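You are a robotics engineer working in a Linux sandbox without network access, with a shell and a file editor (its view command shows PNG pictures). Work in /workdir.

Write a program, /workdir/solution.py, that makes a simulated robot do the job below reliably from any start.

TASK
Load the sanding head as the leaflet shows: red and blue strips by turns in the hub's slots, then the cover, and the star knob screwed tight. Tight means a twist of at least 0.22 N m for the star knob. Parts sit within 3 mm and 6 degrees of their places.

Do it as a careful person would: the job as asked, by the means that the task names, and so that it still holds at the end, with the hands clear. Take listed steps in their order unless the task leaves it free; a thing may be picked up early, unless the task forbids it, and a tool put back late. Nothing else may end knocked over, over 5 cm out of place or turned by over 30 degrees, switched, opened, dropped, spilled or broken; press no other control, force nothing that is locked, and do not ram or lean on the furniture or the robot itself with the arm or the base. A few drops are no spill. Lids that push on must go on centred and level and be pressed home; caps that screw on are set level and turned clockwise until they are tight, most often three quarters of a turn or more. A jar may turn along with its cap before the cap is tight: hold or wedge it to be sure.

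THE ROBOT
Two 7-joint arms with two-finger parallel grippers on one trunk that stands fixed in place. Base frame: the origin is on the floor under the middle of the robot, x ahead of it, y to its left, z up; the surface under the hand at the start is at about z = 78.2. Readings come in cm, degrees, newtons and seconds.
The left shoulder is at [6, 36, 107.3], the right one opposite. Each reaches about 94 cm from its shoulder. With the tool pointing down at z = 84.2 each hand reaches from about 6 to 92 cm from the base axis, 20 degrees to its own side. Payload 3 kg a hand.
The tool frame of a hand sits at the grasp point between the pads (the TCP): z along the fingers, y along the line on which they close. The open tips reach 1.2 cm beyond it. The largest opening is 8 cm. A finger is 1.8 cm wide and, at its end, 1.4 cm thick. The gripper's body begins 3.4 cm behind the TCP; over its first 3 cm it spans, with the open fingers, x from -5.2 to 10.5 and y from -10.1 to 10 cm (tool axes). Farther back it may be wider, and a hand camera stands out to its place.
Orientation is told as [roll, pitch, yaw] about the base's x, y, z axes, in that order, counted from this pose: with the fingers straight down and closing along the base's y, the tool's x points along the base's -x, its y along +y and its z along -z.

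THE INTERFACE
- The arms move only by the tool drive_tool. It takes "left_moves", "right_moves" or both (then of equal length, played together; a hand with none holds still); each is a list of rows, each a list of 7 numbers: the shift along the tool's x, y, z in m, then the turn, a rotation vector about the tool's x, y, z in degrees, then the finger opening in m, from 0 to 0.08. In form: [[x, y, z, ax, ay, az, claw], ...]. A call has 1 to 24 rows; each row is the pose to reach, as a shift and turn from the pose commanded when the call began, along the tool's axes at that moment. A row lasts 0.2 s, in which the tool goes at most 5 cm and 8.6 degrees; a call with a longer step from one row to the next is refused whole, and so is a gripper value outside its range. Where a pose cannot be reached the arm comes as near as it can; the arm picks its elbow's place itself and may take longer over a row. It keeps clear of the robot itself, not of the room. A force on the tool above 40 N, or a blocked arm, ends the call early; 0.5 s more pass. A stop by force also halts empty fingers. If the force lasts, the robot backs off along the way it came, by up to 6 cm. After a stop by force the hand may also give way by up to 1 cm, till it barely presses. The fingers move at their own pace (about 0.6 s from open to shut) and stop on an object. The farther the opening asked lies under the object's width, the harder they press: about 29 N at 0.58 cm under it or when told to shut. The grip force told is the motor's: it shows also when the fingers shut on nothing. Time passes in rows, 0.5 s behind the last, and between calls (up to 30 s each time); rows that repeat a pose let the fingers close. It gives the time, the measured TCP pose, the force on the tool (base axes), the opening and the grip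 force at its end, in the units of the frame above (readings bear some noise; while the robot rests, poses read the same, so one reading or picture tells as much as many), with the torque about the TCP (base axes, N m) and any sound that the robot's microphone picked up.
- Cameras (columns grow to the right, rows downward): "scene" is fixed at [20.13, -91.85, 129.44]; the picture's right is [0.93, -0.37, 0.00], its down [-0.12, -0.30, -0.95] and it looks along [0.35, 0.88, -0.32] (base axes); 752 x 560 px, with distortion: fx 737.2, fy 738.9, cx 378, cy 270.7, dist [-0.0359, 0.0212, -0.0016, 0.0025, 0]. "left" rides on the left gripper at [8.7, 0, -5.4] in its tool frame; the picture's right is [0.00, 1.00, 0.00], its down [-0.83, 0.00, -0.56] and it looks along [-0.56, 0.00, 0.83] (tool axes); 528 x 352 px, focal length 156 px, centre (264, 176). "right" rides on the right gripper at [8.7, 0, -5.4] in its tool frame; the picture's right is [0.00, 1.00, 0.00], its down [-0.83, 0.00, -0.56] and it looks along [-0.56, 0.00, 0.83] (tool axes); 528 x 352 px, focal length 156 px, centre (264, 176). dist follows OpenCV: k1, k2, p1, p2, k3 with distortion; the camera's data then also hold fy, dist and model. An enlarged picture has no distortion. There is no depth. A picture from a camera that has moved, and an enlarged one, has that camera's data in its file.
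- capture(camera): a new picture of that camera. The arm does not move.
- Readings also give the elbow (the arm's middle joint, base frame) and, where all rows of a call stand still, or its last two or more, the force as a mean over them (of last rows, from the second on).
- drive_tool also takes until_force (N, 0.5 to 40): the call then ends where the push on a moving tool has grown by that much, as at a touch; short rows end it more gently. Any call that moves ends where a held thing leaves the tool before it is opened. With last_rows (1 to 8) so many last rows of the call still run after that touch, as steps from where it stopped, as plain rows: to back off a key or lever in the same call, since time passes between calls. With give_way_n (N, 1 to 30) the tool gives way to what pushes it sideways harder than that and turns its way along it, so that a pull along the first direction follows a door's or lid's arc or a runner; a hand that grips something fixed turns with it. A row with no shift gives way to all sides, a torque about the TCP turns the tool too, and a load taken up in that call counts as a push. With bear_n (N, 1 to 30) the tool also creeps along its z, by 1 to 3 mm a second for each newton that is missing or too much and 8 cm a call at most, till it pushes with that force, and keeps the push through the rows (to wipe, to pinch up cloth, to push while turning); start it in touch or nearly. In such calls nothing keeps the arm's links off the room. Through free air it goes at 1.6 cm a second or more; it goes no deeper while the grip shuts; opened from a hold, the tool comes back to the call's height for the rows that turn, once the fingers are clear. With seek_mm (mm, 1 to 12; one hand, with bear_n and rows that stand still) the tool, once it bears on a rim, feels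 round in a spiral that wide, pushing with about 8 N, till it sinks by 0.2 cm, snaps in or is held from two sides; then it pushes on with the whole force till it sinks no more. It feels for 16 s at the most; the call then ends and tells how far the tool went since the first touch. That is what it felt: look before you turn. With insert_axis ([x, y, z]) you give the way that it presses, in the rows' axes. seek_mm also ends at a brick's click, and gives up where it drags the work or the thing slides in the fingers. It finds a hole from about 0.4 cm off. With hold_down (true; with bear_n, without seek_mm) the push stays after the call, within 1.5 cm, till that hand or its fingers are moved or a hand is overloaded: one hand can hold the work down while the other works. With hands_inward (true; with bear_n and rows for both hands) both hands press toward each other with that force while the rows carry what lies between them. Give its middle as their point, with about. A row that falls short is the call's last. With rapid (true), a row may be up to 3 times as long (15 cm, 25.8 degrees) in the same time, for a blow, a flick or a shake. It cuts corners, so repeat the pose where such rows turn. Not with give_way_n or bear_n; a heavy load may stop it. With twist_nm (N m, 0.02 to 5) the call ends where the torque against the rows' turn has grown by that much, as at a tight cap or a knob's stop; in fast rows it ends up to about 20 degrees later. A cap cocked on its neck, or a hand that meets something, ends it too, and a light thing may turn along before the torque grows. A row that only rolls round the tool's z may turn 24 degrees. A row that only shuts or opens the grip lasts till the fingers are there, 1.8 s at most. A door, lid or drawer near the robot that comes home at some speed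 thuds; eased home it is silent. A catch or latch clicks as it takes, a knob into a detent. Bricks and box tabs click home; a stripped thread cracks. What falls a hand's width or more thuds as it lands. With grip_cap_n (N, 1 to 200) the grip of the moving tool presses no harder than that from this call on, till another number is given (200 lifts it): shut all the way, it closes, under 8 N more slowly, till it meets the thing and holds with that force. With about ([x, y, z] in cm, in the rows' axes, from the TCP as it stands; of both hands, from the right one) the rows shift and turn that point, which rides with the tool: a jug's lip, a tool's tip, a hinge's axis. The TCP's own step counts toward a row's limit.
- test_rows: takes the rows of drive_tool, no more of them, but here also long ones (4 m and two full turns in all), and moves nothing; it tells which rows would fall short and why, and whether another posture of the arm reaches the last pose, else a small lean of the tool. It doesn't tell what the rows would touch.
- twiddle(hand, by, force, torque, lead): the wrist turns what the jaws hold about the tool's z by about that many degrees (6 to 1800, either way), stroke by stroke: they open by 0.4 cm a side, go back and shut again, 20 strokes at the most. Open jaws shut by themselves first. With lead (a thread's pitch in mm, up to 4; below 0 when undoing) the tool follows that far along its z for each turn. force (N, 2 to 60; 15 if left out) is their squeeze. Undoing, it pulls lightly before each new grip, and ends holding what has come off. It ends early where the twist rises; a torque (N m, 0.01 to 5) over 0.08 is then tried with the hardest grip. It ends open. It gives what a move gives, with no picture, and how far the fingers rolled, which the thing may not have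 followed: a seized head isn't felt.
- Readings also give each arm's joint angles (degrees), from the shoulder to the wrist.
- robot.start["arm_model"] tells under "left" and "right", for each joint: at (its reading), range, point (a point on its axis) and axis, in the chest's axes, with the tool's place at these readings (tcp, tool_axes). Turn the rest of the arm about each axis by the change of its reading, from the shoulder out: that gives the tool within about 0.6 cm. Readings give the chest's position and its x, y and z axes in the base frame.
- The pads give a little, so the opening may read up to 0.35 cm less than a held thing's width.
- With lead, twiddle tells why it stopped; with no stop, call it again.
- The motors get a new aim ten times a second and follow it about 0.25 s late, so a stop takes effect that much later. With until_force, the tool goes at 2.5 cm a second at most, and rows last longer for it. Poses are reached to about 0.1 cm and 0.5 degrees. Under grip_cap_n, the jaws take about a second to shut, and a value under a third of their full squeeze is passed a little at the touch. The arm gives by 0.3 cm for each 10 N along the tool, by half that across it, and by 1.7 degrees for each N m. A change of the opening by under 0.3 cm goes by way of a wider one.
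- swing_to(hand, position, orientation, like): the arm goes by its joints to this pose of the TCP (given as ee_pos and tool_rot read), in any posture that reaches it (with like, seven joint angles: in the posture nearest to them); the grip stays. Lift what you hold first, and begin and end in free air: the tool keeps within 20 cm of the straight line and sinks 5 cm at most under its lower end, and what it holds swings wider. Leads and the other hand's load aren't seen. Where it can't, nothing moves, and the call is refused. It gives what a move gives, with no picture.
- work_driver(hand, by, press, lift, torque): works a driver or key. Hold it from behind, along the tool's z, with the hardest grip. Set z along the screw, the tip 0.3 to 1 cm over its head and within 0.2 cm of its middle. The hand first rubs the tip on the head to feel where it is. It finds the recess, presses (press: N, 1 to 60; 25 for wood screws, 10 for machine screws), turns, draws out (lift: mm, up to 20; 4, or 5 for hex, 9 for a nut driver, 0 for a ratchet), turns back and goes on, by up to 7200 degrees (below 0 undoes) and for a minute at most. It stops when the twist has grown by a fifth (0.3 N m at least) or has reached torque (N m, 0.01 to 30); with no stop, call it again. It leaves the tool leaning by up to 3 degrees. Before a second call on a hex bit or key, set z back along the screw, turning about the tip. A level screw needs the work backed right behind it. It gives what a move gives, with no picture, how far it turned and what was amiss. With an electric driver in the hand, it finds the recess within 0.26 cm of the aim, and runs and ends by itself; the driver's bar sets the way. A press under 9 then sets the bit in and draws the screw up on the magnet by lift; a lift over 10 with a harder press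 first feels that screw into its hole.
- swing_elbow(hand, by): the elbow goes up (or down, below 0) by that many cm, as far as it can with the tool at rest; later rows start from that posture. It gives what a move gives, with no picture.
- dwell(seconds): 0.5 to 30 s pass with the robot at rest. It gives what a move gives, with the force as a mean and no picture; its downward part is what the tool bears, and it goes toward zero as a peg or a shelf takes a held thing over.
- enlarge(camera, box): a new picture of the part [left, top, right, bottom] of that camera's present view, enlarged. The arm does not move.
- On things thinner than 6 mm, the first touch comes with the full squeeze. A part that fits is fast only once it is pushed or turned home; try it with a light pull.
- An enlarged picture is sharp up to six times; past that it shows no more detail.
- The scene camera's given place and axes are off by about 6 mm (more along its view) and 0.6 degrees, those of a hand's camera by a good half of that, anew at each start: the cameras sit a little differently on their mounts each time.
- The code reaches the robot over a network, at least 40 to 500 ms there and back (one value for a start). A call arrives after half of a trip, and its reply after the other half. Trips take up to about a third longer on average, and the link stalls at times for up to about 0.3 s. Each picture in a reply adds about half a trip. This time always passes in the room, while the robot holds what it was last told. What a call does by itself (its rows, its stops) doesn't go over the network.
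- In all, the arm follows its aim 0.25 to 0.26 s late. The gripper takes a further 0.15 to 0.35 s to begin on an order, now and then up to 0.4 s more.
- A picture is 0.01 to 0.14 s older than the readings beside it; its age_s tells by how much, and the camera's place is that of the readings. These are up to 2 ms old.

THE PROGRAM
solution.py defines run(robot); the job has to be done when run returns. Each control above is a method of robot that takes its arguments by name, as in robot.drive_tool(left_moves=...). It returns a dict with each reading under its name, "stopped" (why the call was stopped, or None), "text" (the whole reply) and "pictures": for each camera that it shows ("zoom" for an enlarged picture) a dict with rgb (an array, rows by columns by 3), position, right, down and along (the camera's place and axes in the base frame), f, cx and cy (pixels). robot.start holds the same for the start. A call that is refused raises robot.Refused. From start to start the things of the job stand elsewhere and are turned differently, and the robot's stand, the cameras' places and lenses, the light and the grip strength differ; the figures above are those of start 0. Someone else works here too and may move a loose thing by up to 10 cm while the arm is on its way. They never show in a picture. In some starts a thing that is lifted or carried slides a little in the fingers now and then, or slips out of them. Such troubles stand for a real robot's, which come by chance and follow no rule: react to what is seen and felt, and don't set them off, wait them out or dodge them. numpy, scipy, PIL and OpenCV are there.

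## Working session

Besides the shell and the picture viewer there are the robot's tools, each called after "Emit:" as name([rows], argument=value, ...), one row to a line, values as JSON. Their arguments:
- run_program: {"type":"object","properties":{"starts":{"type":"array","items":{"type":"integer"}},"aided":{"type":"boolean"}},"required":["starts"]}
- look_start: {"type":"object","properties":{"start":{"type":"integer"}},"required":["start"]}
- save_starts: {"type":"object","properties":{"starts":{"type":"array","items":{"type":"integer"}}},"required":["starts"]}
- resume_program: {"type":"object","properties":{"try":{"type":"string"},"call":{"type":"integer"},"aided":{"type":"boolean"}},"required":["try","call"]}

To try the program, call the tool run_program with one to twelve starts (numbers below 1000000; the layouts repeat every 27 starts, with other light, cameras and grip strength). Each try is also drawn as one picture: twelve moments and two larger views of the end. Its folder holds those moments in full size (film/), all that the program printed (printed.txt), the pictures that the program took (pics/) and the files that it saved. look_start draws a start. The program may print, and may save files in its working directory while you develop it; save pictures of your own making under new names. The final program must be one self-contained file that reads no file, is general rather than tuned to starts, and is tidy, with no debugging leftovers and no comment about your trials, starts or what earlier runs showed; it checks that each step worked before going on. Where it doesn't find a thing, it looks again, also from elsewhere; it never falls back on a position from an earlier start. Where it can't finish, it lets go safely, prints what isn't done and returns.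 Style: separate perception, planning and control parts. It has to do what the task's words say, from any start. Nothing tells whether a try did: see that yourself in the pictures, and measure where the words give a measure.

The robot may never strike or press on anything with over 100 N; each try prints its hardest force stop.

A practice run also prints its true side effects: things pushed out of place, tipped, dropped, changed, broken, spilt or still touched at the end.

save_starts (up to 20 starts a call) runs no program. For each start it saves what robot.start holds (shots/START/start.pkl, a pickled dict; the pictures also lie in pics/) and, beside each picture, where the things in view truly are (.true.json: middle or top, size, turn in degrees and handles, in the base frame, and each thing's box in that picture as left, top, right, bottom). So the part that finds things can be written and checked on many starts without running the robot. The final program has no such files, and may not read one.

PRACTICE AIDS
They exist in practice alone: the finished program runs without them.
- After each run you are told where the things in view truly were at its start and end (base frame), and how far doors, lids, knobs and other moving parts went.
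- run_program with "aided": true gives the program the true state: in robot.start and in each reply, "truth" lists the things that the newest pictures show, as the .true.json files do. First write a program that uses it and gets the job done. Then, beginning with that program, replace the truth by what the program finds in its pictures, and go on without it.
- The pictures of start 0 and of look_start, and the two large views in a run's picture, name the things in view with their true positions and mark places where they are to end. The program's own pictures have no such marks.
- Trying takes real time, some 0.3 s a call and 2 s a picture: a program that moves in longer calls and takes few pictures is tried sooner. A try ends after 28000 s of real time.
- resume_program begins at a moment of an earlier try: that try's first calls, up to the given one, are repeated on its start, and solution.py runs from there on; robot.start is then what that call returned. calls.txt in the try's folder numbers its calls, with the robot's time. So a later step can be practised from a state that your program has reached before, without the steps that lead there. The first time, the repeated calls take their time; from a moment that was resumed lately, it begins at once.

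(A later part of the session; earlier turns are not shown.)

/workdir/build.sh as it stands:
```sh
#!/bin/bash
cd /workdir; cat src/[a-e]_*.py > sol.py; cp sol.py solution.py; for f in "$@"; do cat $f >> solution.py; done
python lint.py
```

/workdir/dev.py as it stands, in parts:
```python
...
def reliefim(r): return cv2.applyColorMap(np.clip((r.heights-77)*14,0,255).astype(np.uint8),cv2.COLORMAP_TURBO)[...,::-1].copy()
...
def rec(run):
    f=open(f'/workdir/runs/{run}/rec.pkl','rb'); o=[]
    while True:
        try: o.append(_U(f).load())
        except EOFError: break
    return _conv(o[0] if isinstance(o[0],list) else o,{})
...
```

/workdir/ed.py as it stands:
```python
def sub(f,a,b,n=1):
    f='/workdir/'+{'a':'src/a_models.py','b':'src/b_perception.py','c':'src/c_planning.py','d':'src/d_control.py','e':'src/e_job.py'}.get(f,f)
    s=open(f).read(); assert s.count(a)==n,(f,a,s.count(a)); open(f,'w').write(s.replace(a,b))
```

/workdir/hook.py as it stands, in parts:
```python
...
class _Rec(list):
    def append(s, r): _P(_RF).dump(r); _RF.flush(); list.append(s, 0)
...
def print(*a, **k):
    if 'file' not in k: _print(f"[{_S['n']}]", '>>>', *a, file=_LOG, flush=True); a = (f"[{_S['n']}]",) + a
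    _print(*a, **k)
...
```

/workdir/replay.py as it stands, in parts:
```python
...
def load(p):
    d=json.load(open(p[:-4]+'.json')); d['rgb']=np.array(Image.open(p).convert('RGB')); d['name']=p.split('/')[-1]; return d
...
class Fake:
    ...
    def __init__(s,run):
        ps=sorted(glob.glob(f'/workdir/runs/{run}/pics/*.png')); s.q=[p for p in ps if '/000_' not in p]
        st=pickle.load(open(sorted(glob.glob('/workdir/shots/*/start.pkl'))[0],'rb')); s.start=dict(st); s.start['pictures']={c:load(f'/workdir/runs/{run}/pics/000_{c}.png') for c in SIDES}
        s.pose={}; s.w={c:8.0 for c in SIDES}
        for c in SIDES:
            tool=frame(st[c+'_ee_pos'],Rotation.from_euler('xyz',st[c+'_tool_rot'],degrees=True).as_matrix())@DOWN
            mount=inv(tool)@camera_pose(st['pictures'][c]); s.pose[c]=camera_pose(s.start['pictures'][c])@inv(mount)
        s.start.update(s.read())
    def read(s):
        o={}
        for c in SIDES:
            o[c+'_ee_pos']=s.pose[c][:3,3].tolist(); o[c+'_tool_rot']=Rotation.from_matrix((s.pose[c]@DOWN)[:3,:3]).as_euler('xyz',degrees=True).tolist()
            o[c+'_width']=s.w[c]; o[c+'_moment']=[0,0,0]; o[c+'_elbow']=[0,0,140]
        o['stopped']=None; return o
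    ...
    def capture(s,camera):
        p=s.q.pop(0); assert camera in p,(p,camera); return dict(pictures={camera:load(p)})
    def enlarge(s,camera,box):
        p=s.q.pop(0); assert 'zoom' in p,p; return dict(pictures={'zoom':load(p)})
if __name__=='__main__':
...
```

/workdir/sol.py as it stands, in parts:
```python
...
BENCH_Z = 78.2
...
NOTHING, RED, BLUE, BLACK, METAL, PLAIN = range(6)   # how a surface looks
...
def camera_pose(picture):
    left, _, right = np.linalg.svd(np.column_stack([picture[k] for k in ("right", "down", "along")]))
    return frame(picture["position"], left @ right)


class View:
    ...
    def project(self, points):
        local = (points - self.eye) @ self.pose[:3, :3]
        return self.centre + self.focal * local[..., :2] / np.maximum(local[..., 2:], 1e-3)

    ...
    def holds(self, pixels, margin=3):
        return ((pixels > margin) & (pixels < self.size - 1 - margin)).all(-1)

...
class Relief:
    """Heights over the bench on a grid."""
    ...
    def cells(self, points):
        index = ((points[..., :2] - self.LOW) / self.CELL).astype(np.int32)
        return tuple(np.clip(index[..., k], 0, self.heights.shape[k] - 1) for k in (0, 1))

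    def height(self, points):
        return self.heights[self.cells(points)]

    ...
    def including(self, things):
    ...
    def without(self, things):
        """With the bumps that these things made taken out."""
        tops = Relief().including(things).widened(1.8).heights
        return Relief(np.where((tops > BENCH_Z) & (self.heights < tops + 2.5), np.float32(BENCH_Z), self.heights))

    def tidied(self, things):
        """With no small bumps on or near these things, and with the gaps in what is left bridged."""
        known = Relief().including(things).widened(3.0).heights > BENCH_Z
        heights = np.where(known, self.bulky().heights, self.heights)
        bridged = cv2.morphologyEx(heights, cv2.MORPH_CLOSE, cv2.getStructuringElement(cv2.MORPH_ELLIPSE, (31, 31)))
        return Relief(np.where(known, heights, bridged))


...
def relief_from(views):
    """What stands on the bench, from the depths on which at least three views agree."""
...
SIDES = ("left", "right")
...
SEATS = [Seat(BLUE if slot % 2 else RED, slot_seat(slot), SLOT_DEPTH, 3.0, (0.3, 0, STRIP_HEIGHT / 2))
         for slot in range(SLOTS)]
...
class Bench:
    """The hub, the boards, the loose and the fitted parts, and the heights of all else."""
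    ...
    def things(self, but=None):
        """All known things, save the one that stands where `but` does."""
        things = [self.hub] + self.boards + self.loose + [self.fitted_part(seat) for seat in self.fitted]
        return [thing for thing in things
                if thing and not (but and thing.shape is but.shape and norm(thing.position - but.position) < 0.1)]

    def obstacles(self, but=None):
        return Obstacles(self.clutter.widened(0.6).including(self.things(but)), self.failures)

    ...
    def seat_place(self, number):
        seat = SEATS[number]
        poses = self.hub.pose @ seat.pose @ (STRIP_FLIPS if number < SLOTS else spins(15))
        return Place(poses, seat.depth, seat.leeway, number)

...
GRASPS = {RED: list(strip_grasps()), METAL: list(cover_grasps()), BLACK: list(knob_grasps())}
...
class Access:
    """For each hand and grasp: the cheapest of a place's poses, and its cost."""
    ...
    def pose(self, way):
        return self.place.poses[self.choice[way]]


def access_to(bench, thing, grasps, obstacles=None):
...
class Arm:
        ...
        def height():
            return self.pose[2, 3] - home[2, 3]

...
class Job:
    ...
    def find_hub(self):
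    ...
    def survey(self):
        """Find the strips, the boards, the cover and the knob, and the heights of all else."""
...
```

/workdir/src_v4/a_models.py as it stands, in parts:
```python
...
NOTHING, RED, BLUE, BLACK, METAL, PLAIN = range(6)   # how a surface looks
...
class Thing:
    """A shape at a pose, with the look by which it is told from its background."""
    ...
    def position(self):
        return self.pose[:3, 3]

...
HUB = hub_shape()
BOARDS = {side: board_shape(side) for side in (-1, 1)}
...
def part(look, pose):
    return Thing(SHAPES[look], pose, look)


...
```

```bash
cd /workdir && sed -n '255,284p' src/a_models.py; cat > y1.py <<'E'
from replay import *
j=Job(Fake('038_start118')); j.find_hub(); j.survey(); b=j.bench
import copyreg
pickle.dump(dict(hub=b.hub.pose,boards=[([k for k,v in BOARDS.items() if v is t.shape][0],t.pose) for t in b.boards],loose=[(t.look,t.pose) for t in b.loose],clutter=b.clutter.heights),open('b118.pkl','wb'))
E
python y1.py; cat > y2.py <<'E'
from dev import *
def bench(f):
    s=pickle.load(open(f,'rb')); b=Bench(); b.hub=Thing(HUB,s['hub'],METAL); b.middle=b.hub.position
    b.boards=[Thing(BOARDS[k],p) for k,p in s['boards']]; b.loose=[part(k,p) for k,p in s['loose']]; b.clutter=Relief(s['clutter']); return b
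def show(b,t,label):
    g=GRASPS[BLUE]; a=access_to(b,t,g); s=Access(g,b.seat_place(1),b.obstacles())
    print(label,'start',np.isfinite(a.costs).sum(1),'seat',np.isfinite(s.costs).sum(1),'both',np.isfinite(a.costs+s.costs).sum(1))
    for side,k in np.argwhere(np.isfinite(a.costs)):
        tool=a.pose((side,k))@g[k].tool
        print('   ',SIDES[side],g[k].width,g[k].cost,'%.1f'%a.costs[side,k],tool[:3,3],'z',tool[:3,2],'x',tool[:3,0])
if __name__=='__main__':
    b=bench('b118.pkl'); t=[t for t in b.loose if t.look==BLUE and t.position[0]>79 and t.position[1]<0][0]
    show(b,t,'at first')
    b.loose=[x for x in b.loose if x is t or x.look in(METAL,BLACK)]; b.fitted={k:SEATS[k].pose for k in range(10) if k!=1}
    show(b,t,'at last')
    h=b.clutter.heights
    for x in np.arange(81,88,1.): print(x,np.array([b.clutter.height(np.array([x,y])) for y in range(-36,-12,2)]).round(1))
    R=rec('039_start118'); c=R[18][3]['clutter']
    for x in np.arange(81,88,1.): print(x,np.array([c.height(np.array([x,y])) for y in range(-36,-12,2)]).round(1))
E
python y2.py; python - <<'E'
import json,glob
for f in glob.glob('/workdir/shots/*/pics/*.true.json'):
    s=int(f.split('/')[3])
    if s%27==10:
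        T=json.load(open(f)); T=T.get('things',T) if isinstance(T,dict) else T
        for t in T:
            if 'holder' in t['name'] and t['centre'][1]<-10: print(s,t)
E
```

```text
    walls = [lattice(both(3.3), (0.55 * s, 1.03 * s), rise) for s in (-1, 1)]
    walls += [lattice((2.8 * s, 3.3 * s), both(1.03), rise) for s in (-1, 1)]
    pockets = [wall + k * POCKET_PITCH * Y for k in range(-2, 3) for wall in walls]
    plate = lattice((-6.0 * side, 15.0 * side), both(12.0), (BENCH_Z - POCKET_Z, floor))
    return Shape([], [(piece, PLAIN) for piece in pockets + [plate]])


def finger_shape():
    """In the tool's axes, with the pad's face at y = 0."""
    tip = lattice(both(0.88), (0, 1.42), (-0.6, 1.17))
    link = np.concatenate([lattice(both(0.9), (0.8, 1.42), [-0.6]), lattice(both(1.05), (1.7, 2.5), [-2.35])])
    root = lattice(both(1.05), (1.15, 2.5), (-3.4, -2.35))
    return Shape([], [(piece, PLAIN) for piece in (tip, link, root)])


def hand_shapes():
    """The gripper's body, and the body with its box, camera and wrist."""
    body = np.concatenate([lattice(both(1.9), both(10.1), [-3.4]), lattice(both(2.9), both(10.3), [-10])])
    box = lattice((-5.2, -2.5), both(1.8), (-8.4, -4.7))
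    camera = np.array([[x, y, z] for y in both(1.4)
                       for x, z in ((9.4, -5.1), (10.6, -7.2), (8.6, -8.6), (7.2, -6.4), (2.8, -9.4))])
    wrist = [cylinder(4.6, -11.0, -10.0, 12), cylinder(8.8, -13.0, -11.0, 12)]
    return Shape([], [(body, PLAIN)]), Shape([], [(piece, PLAIN) for piece in [body, box, camera] + wrist])


SHAPES = {RED: strip_shape(RED), BLUE: strip_shape(BLUE), METAL: cover_shape(), BLACK: knob_shape()}
NAMES = {RED: "red strip", BLUE: "blue strip", METAL: "cover", BLACK: "star knob"}
PART_SKINS = {look: shape.skin(1.0) for look, shape in SHAPES.items()}
HUB = hub_shape()
BOARDS = {side: board_shape(side) for side in (-1, 1)}
at first start [0 1] seat [ 63 113] both [0 0]
    right 0.7 7.0 5.0 [ 79.18 -20.62  83.63] z [-0.01 -0.5  -0.87] x [-0.02 -0.87  0.5 ]
at last start [0 1] seat [ 63 114] both [0 1]
    right 0.7 7.0 5.0 [ 79.18 -20.62  83.63] z [-0.01 -0.5  -0.87] x [-0.02 -0.87  0.5 ]
81.0 [78.2 78.2 78.2 78.2 78.2 78.2 78.2 78.2 78.2 78.2 78.2 78.2]
82.0 [78.2 78.2 78.2 78.2 78.2 78.2 78.2 78.2 78.2 78.2 78.2 78.2]
83.0 [78.2 78.2 78.2 78.2 89.2 89.2 78.2 78.2 78.2 78.2 78.2 78.2]
84.0 [78.2 78.2 89.2 89.8 90.2 90.2 81.8 78.2 78.2 78.2 78.2 78.2]
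85.0 [78.2 78.2 90.2 90.2 90.2 90.2 83.8 78.2 78.2 78.2 78.2 78.2]
86.0 [78.2 78.2 89.8 90.2 90.2 90.2 89.2 78.2 78.2 78.2 78.2 78.2]
87.0 [78.2 78.2 89.8 90.2 90.2 90.2 89.2 78.2 78.2 78.2 80.2 80.2]
81.0 [78.2 78.2 78.2 78.2 78.2 78.2 78.2 78.2 78.2 78.2 78.2 78.2]
82.0 [78.2 78.2 78.2 78.2 78.2 78.2 78.2 78.2 78.2 78.2 78.2 78.2]
83.0 [78.2 78.2 78.2 78.2 89.2 89.2 78.2 78.2 78.2 78.2 78.2 78.2]
84.0 [78.2 78.2 89.8 89.8 90.2 90.2 78.2 78.2 78.2 78.2 78.2 78.2]
85.0 [78.2 78.2 89.8 90.2 90.2 90.2 78.2 78.2 78.2 78.2 78.2 78.2]
86.0 [78.2 78.2 89.8 90.2 90.2 90.2 89.2 78.2 78.2 78.2 78.2 78.2]
87.0 [78.2 78.2 89.8 90.2 90.2 90.2 89.2 78.2 78.2 78.2 78.2 80.2]
10 {'name': 'rough wooden holder', 'centre': [87.5, -28.1, 84.1], 'size': [7.0, 7.0, 11.8], 'yaw': -82.0, 'tilt': 0, 'foot_top_z': [78.2, 90.0], 'box': [241, 186, 288, 259]}
10 {'name': 'rough wooden holder', 'centre': [87.5, -28.1, 84.1], 'size': [7.0, 7.0, 11.8], 'yaw': -82.0, 'tilt': 0, 'foot_top_z': [78.2, 90.0], 'box': [258, 192, 288, 240]}
10 {'name': 'rough wooden holder', 'centre': [87.5, -28.1, 84.1], 'size': [7.0, 7.0, 11.8], 'yaw': -82.0, 'tilt': 0, 'foot_top_z': [78.2, 90.0], 'box': [91, 219, 146, 258]}
```

```bash
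cd /workdir && cat t5.py; nproc; free -g | head -2; ls -d runs/* | sed 's/runs\///' | tr '\n' ' '; cat lay.py | head -30
```

```text
from dev import *
import sys
def bench_of(s):
    T=truth(s); b=Bench()
    st=[part(RED if 'red' in t['name'] else BLUE,frame(t['centre'][:2]+[POCKET_Z])@turn(Z,t['yaw'])) for t in T if 'strip' in t['name']]
    h=[t['centre'] for t in T if t['name']=='slotted hub']
    m=np.mean([a.position for a in st],0); c=h[0][:2] if h else (round((m[0]-2.5)/5)*5+2.5,round(m[1]/5)*5)
    b.hub=Thing(HUB,frame((*c,86.8))@turn(Z,-90),METAL); b.boards=boards_under(st,b.hub); b.loose=st; b.middle=b.hub.position
    b.clutter=Relief().including([Thing(Shape([],[(lattice((17.5,30),(-12,30),[-8.6]).tolist()+lattice((25,30),(-12,30),[18]).tolist(),PLAIN)]),frame(b.middle))])
    for t in T:
        if 'cover' in t['name']: b.loose.append(part(METAL,frame(t['centre'])))
        if 'knob' in t['name']: b.loose.append(part(BLACK,frame(t['centre'])@turn(Z,t['yaw'])@turn(X,t['tilt'])))
    return b
ln=lambda t:np.degrees(np.arccos(-t[2,2].clip(-1,1)))
def M(m):
    if isinstance(m,Carry): return f"CARRY {m.shift}"
    if isinstance(m,Drag): return f"DRAG {m.side[0]} {m.thing.position.round(1)} by {m.shift.round(1)} lean {ln(m.tool):.0f}"
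    g=m.grasp; t0=m.start@g.tool; t1=m.goal@g.tool
    return f"{m.side[0]} w{g.width:.1f} c{g.cost} ({m.thing.position[0]:.0f},{m.thing.position[1]:.0f})->{m.place.seat if m.place.seat is not None else D(m.thing.at(m.goal))} lean {ln(t0):.0f}/{ln(t1):.0f} sp {posture_at(m.side,t0).spare:.1f}/{posture_at(m.side,t1).spare:.1f}"
def do(b,m):
    if isinstance(m,Carry): b.hub=b.hub.at(frame(m.shift)@b.hub.pose); return
    b.loose.remove(m.thing)
    if isinstance(m,Drag): b.loose.append(m.thing.at(frame(m.shift)@m.thing.pose)); return
    if in_pocket(m.thing): b.note_pocket(m.thing)
    if m.place.seat is None: b.loose.append(m.thing.at(m.goal))
    else: b.fitted[m.place.seat]=SEATS[m.place.seat].pose
if __name__=='__main__':
  for s in map(int,sys.argv[1:]):
    b=bench_of(s); t=time.time(); print('start',s,b.hub.position); n=0
    order=''
    for looks in STAGES:
        for _ in range(22):
            if not any(map(b.open_seats,looks)): break
            m=next_action(b,looks)
            if m is None: print('   NONE',looks,len(b.loose)); break
            if isinstance(m,Carry): print('  ',M(m)); do(b,m); continue
            n+=1; look=m.thing.look; order+=NAMES[look][0]
            if isinstance(m,Drag) or m.place.seat is None or look==BLACK: print('  ',NAMES[look][:4],M(m))
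            do(b,m)
    if KNOB in b.fitted:
        b.fitted[KNOB]=raised(b.fitted[KNOB],0.7); r=screwing_pose(b); print('   screw',r and (r[0],posture_at(*r).spare.round(2),roll_of(*r).round()), 'press',[bool(pressing_pose(b,k)) for k in (10,)])
    print('  moves',n,order,'time',time.time()-t)
2
               total        used        free      shared  buff/cache   available
Mem:               3           0           3           0           0           3
003_start2 004_start2 005_start2 006_start14 006_start17 006_start3 007_start2 008_start2 008_start3 009_start2 010_start2 010_start6 010_start9 011_start2 011_start6 011_start9 012_start2 012_start4 013_start2 014_start2 015_start9 016_start16 016_start2 016_start3 016_start7 017_start27 017_start28 017_start31 017_start32 017_start34 017_start35 017_start36 017_start40 017_start41 017_start43 017_start44 017_start48 018_start48 019_start48 020_start48 021_start54 021_start55 021_start59 021_start62 021_start70 021_start75 022_start75 023_start75 024_start75 025_start75 026_start48 027_start60 027_start64 027_start65 027_start66 027_start69 027_start72 027_start73 027_start74 028_start60 028_start76 028_start77 028_start78 028_start79 028_start80 028_start82 028_start84 029_start60 029_start76 029_start77 029_start78 029_start79 029_start80 029_start82 029_start84 030_start78 031_start76 032_start100 032_start101 032_start102 032_start103 032_start104 032_start105 032_start106 032_start107 033_start85 033_start86 033_start87 033_start88 033_start89 033_start90 033_start91 033_start93 034_start88 035_start85 036_start108 036_start110 036_start94 036_start95 036_start96 036_start97 036_start98 036_start99 037_start111 037_start112 037_start113 037_start114 037_start115 037_start135 037_start136 037_start137 038_start116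 038_start117 038_start118 038_start119 038_start120 038_start121 038_start122 038_start123 039_start118 039_start119 039_start121 039_start137 from dev import *
for s in range(27):
    T=truth(s); g=lambda n:[t for t in T if n in t['name']]
    h=[t for t in T if t['name'].endswith('hub') or 'hub' in t['name'] and 'cover' not in t['name']]
    st=g('strip'); 
    hc=h[0]['centre'] if h else None
    L=sorted([t for t in st if hc and t['centre'][1]>hc[1]],key=lambda t:t['centre'][0]); R=sorted([t for t in st if hc and t['centre'][1]<hc[1]],key=lambda t:t['centre'][0])
    f=lambda t:f"({t['centre'][0]:.0f},{t['centre'][1]:.0f})"
    print(s,hc and hc[:2],'L',L and f(L[0])+f(L[-1])+str(int(L[0]['yaw'])),'R',R and f(R[0])+f(R[-1])+str(int(R[0]['yaw'])),'cov',[f(t) for t in g('cover')],'knob',[f(t) for t in g('knob')],'leaf',[f(t)+str(int(t['yaw'])) for t in g('leaflet')])
print(sorted({t['name'] for s in range(27) for t in truth(s)}))
d=start(1); import json; print(json.dumps(d['arm_model']['right'])[:1800]); print([k for k in d])
for s in range(0,27,3):
    d=start(s); print(s,d['chest position'],d['left_ee_pos'],d['right_ee_pos'],d['left_tool_rot'],d['right_tool_rot'])
for t in truth(1): print(t['name'],t['centre'],t['size'],t['yaw'],t['tilt'],t['foot_top_z']) if 'strip' not in t['name'] else 0
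```

```bash
cd /workdir && mkdir -p db && cat > mkdb.py <<'E'
from replay import *
import os
for run in sys.argv[1:]:
    if os.path.exists(f'db/{run}.pkl'): continue
    got={'depths':[]}
    def dm(*a,_f=sol.__dict__.setdefault('_dm',sol.depth_map)):
        d=_f(*a); got['depths'].append(d); got.setdefault('views',[]).append(a[0]); return d
    sol.depth_map=dm
    try:
        j=Job(Fake(run)); j.find_hub(); j.survey(); b=j.bench
    except Exception as e:
        print(run,'failed',repr(e)[:100],flush=True); continue
    views=[dict(rgb=v.rgb,pose=v.pose,focal=v.focal,centre=v.centre,size=v.size,gripper=[]) for v in got['views']]
    pickle.dump(dict(hub=b.hub.pose,boards=[([k for k,v in BOARDS.items() if v is t.shape][0],t.pose) for t in b.boards],loose=[(t.look,t.pose) for t in b.loose],clutter=b.clutter.heights,views=views,depths=got['depths']),open(f'db/{run}.pkl','wb'))
    print(run,len(b.loose),len(b.boards),flush=True)
E
R=$(ls -d runs/021_* runs/027_* runs/028_start{76,77,78,79,80,82,84} runs/032_* runs/033_* runs/036_* runs/037_* runs/038_* runs/039_start118 | sed 's/runs\///'); echo $R | wc -w
export OMP_NUM_THREADS=1 OPENBLAS_NUM_THREADS=1
(python mkdb.py $(echo $R | tr ' ' '\n' | awk 'NR%2') > db1.txt 2>&1 & python mkdb.py $(echo $R | tr ' ' '\n' | awk 'NR%2==0') > db2.txt 2>&1; wait); cat db1.txt db2.txt | grep -v " 12 2$"; ls db | wc -l
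```

```text
62
Still running in the background as job /tmp/bash_jobs.1000/2af70d306776 (pid 27656).
```

```bash
cd /workdir && cat /tmp/bash_jobs.1000/2af70d306776/stdout; cat > y3.py <<'E'
from y2 import *
import glob
from PIL import Image, ImageDraw
fs=sorted(glob.glob('db/*.pkl'),key=lambda f:(int(f[:-4].split('start')[1])%27,f))
def tile(b,r):
    i,j=r.cells(b.hub.position); im=np.pad(reliefim(r),((0,100),(100,100),(0,0)))[i-90:i+150,j+100-260:j+100+220]
    return cv2.resize(im,(240,120),interpolation=cv2.INTER_AREA)
def sheet(tiles,names,out='m.png'):
    m=Image.new('RGB',(242*7,122*((len(tiles)+6)//7)))
    for k,(t,n) in enumerate(zip(tiles,names)):
        im=Image.fromarray(t); ImageDraw.Draw(im).text((2,2),n,fill='white'); m.paste(im,(242*(k%7),122*(k//7)))
    m.save(out)
nm=lambda f:f[3:-4]+' L%d'%(int(f[:-4].split('start')[1])%27)
if __name__=='__main__':
    bs=[bench(f) for f in fs]
    sheet([tile(b,b.clutter.including(b.things())) for b in bs],[nm(f) for f in fs])
E
python y3.py
```

```text
62
021_start54 failed Setback('the left arm fell short by 1.5 cm and 1 degrees')
021_start59 failed Setback('the left arm fell short by 27.8 cm and 21 degrees')
021_start70 failed Setback('the left arm fell short by 1.7 cm and 1 degrees')
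027_start65 failed Setback('the left arm fell short by 2.0 cm and 0 degrees')
027_start73 failed Setback('the left arm fell short by 24.1 cm and 18 degrees')
028_start76 failed IndexError('pop from empty list')
028_start78 failed IndexError('pop from empty list')
028_start80 failed IndexError('pop from empty list')
028_start84 failed IndexError('pop from empty list')
032_start101 failed Setback('the left arm fell short by 22.3 cm and 83 degrees')
032_start103 failed Setback('the left arm fell short by 1.6 cm and 1 degrees')
032_start105 failed Setback('the left arm fell short by 42.8 cm and 98 degrees')
032_start107 failed Setback('the left arm fell short by 2.1 cm and 0 degrees')
033_start93 failed Setback('the left arm fell short by 1.8 cm and 1 degrees')
036_start97 failed Setback('the right arm fell short by 1.7 cm and 0 degrees')
021_start55 failed Setback('the left arm fell short by 2.1 cm and 2 degrees')
027_start72 failed Setback('the left arm fell short by 27.5 cm and 24 degrees')
027_start74 failed Setback('the left arm fell short by 22.9 cm and 83 degrees')
028_start77 failed IndexError('pop from empty list')
028_start79 failed IndexError('pop from empty list')
028_start82 failed IndexError('pop from empty list')
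032_start100 failed Setback('the left arm fell short by 1.8 cm and 1 degrees')
032_start104 failed Setback('the left arm fell short by 2.1 cm and 1 degrees')
39
```

View /workdir/m.png

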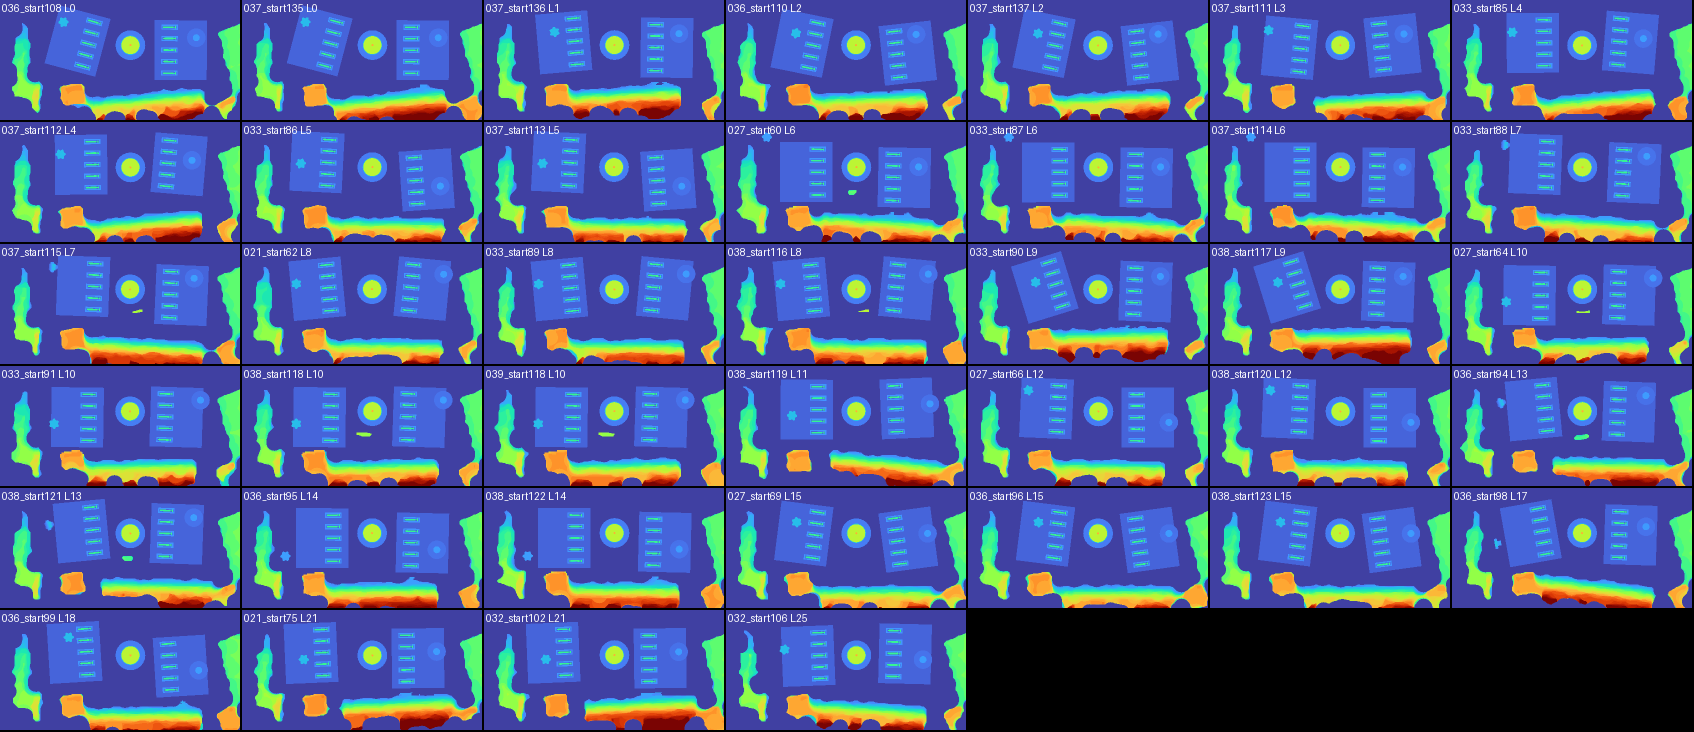

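```bash
cd /workdir && python - <<'E'
s=open('replay.py').read()
s=s.replace("s.pose={}; s.w","s.mount={}; s.pose={}; s.w").replace("mount=inv(tool)@camera_pose(st['pictures'][c]);","mount=s.mount[c]=inv(tool)@camera_pose(st['pictures'][c]);")
s=s.replace("return dict(pictures={camera:load(p)})","return dict(pictures={camera:s.sync(camera,p)})").replace("return dict(pictures={'zoom':load(p)})","return dict(pictures={'zoom':s.sync(camera,p)})\n    def sync(s,c,p):\n        d=load(p); s.pose[c]=camera_pose(d)@inv(s.mount[c]); return d")
open('replay.py','w').write(s)
E
R=$(ls -d runs/021_* runs/027_* runs/032_* runs/033_* runs/036_* | sed 's/runs\///')
export OMP_NUM_THREADS=1 OPENBLAS_NUM_THREADS=1
R=$(for r in $R; do [ -f db/$r.pkl ] || echo $r; done)
(python mkdb.py $(echo $R | tr ' ' '\n' | awk 'NR%2') > db1.txt 2>&1 & python mkdb.py $(echo $R | tr ' ' '\n' | awk 'NR%2==0') > db2.txt 2>&1; wait); cat db1.txt db2.txt | grep -v " 12 2$"; ls db | wc -l
```

```text
021_start59 11 2
027_start73 11 2
032_start105 11 2
027_start72 10 2
027_start74 11 2
032_start101 10 2
55
```

```bash
cd /workdir && cat > y4.py <<'E'
from y3 import *
import sys
def views_of(s):
    o=[]
    for d in s['views']: v=object.__new__(View); v.__dict__.update(d); o.append(v)
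    return o
def cloud(views,depths):
    out=[]
    for view, depth in zip(views, depths):
        rows, columns = np.nonzero(np.isfinite(depth))
        rays = np.column_stack([columns, rows, np.ones(len(rows))]) @ inv(view.matrix).T
        points, votes, ag = view.eye + depth[rows, columns, None] * rays, 0, 0
        for other, other_depth in zip(views, depths):
            pixels = other.project(points)
            column, row = np.clip(np.round(pixels), 0, other.size - 1).astype(int).T
            expected = (points - other.eye) @ other.pose[:3, 2]
            h=other.holds(pixels, 0); e=other_depth[row, column]/expected-1
            votes = votes + (h & (np.abs(e) < 0.02)); ag=ag+(h&(e>0.1))
        out.append(np.column_stack([points,votes,ag])[votes>=3])
    return np.concatenate(out)
if __name__=='__main__':
  for f in ['038_start118','027_start64','038_start121','037_start115','027_start60']:
    s=pickle.load(open(f'db/{f}.pkl','rb')); c=cloud(views_of(s),s['depths']); c=c[c[:,2]>BENCH_Z+1.8]; c[:,:2]-=s['hub'][:2,3]
    print(f)
    for name,(x0,x1,y0,y1,z0) in dict(phantom=(6.5,11,-7,7,82),holder=(15,25,-28,-18,88),leaf=(19,30,-8,25,83),grinder=(-10,25,-50,-36,83)).items():
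        p=c[(c[:,0]>x0)&(c[:,0]<x1)&(c[:,1]>y0)&(c[:,1]<y1)&(c[:,2]>z0)]
        print('  ',name,len(p),'votes',np.bincount(p[:,3].astype(int)),'against',np.bincount(p[:,4].astype(int)))
E
python y4.py
```

```text
038_start118
   phantom 541 votes [  0   0   0 395 115  31] against [  0   0   0   2  30 118 202 174  15]
   holder 7745 votes [   0    0    0  722 1061 1086 1222 1314 1063  885  387    5] against [4454 2211  766  258   55    1]
   leaf 38047 votes [   0    0    0 2388 3075 2528 2720 4366 7364 9209 4871 1526] against [36886   990   140    22     9]
   grinder 9546 votes [   0    0    0 2871 2578 2347 1033  614  103] against [6558 2152  762   70    4]
027_start64
   phantom 581 votes [  0   0   0 347 173  53   8] against [  0   0   1  41 118 154 177  90]
   holder 5237 votes [  0   0   0 725 717 757 711 823 756 331 417] against [3267 1538  349   71   11    1]
   leaf 29827 votes [   0    0    0 2144 2258 1657 1567 2562 6210 7745 4357 1327] against [29043   739    25    14     4     1     1]
   grinder 11141 votes [   0    0    0 2659 3019 3517 1131  655  160] against [8297 2221  596   27]
038_start121
   phantom 312 votes [  0   0   0 245  51  14   2] against [  0   0   0   5  29  71 121  86]
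   holder 6778 votes [   0    0    0  725  864  980  819  985 1517  605  281    2] against [4598 1359  587  175   53    6]
   leaf 41542 votes [    0     0     0  2295  2138  1477  1747  2368  6753 12910  9313  2541] against [40696   843     3]
   grinder 12259 votes [   0    0    0 2654 4088 3081 1235  862  339] against [9027 2623  598   11]
037_start115
   phantom 492 votes [  0   0   0 361 105  23   3] against [  0   0   0   0  46 126 185 117  18]
   holder 6989 votes [   0    0    0  793 1226 1250 1202 1244  761  355  153    5] against [3931 2202  637  149   32   34    4]
   leaf 47096 votes [    0     0     0  2436  3142  4086  4459  6054  9490 11491  3831  2107] against [46053  1040     3]
   grinder 9029 votes [   0    0    0 3093 2586 2534  643  150   23] against [6320 2196  499   14]
027_start60
   phantom 538 votes [  0   0   0 251 130  74  50  27   6] against [  0   0   1  21  89 120 126 150  28   3]
   holder 8016 votes [   0    0    0  749  922 1006 1103 1072 1040  928  677  519] against [5064 1888  637  268  118   34    3    4]
   leaf 39001 votes [    0     0     0  2302  2049  1804  2411  4261  8050 10841  5629  1654] against [37546  1333   119     3]
   grinder 11552 votes [   0    0    0 2766 3180 2680 1542 1064  320] against [7124 3169 1106  128   23    2]
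```

```bash
cd /workdir && python - <<'E'
from ed import sub
sub('b','''def relief_from(views):
    """What stands on the bench, from the depths on which at least three views agree."""''','''def relief_from(views):
    """What stands on the bench, from the points on which at least three views agree and which few see through."""''')
sub('b','''        points, votes = view.eye + depth[rows, columns, None] * rays, 0
''','''        points, agreeing, passing = view.eye + depth[rows, columns, None] * rays, 0, 0
''')
sub('b','''            votes = votes + (other.holds(pixels, 0) & (np.abs(other_depth[row, column] - expected) < 0.02 * expected))
        cloud.append(points[votes >= 3])
''','''            beyond = np.where(other.holds(pixels, 0), other_depth[row, column] - expected, np.nan)
            agreeing, passing = agreeing + (np.abs(beyond) < 0.02 * expected), passing + (beyond > 0.1 * expected)
        cloud.append(points[agreeing >= np.maximum(3, 1.5 * passing)])
''')
E
./build.sh; cat > y5.py <<'E'
from y4 import *
import sol
tiles=[]; diffs=[]
for f in fs:
    s=pickle.load(open(f,'rb')); b=bench(f); it=iter(s['depths']); sol.depth_map=lambda *a:next(it); sol.texture=lambda v:None
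    r=relief_from(views_of(s)).without([t for t in b.things() if t.look in(RED,BLUE) or t.shape is HUB or t in b.boards])
    for t in b.loose:
        if t.look in (METAL,BLACK): r=r.without([t])
    r=r.tidied(b.things()); np.save(f[:-4]+'.npy',r.heights)
    tiles.append(tile(b,r.including(b.things()))); diffs.append(tile(b,Relief(BENCH_Z+np.abs(b.clutter.heights-r.heights))))
sheet(tiles,[nm(f) for f in fs]); sheet(diffs,[nm(f) for f in fs],'m2.png')
E
python y5.py
```

```text
(no output)
```

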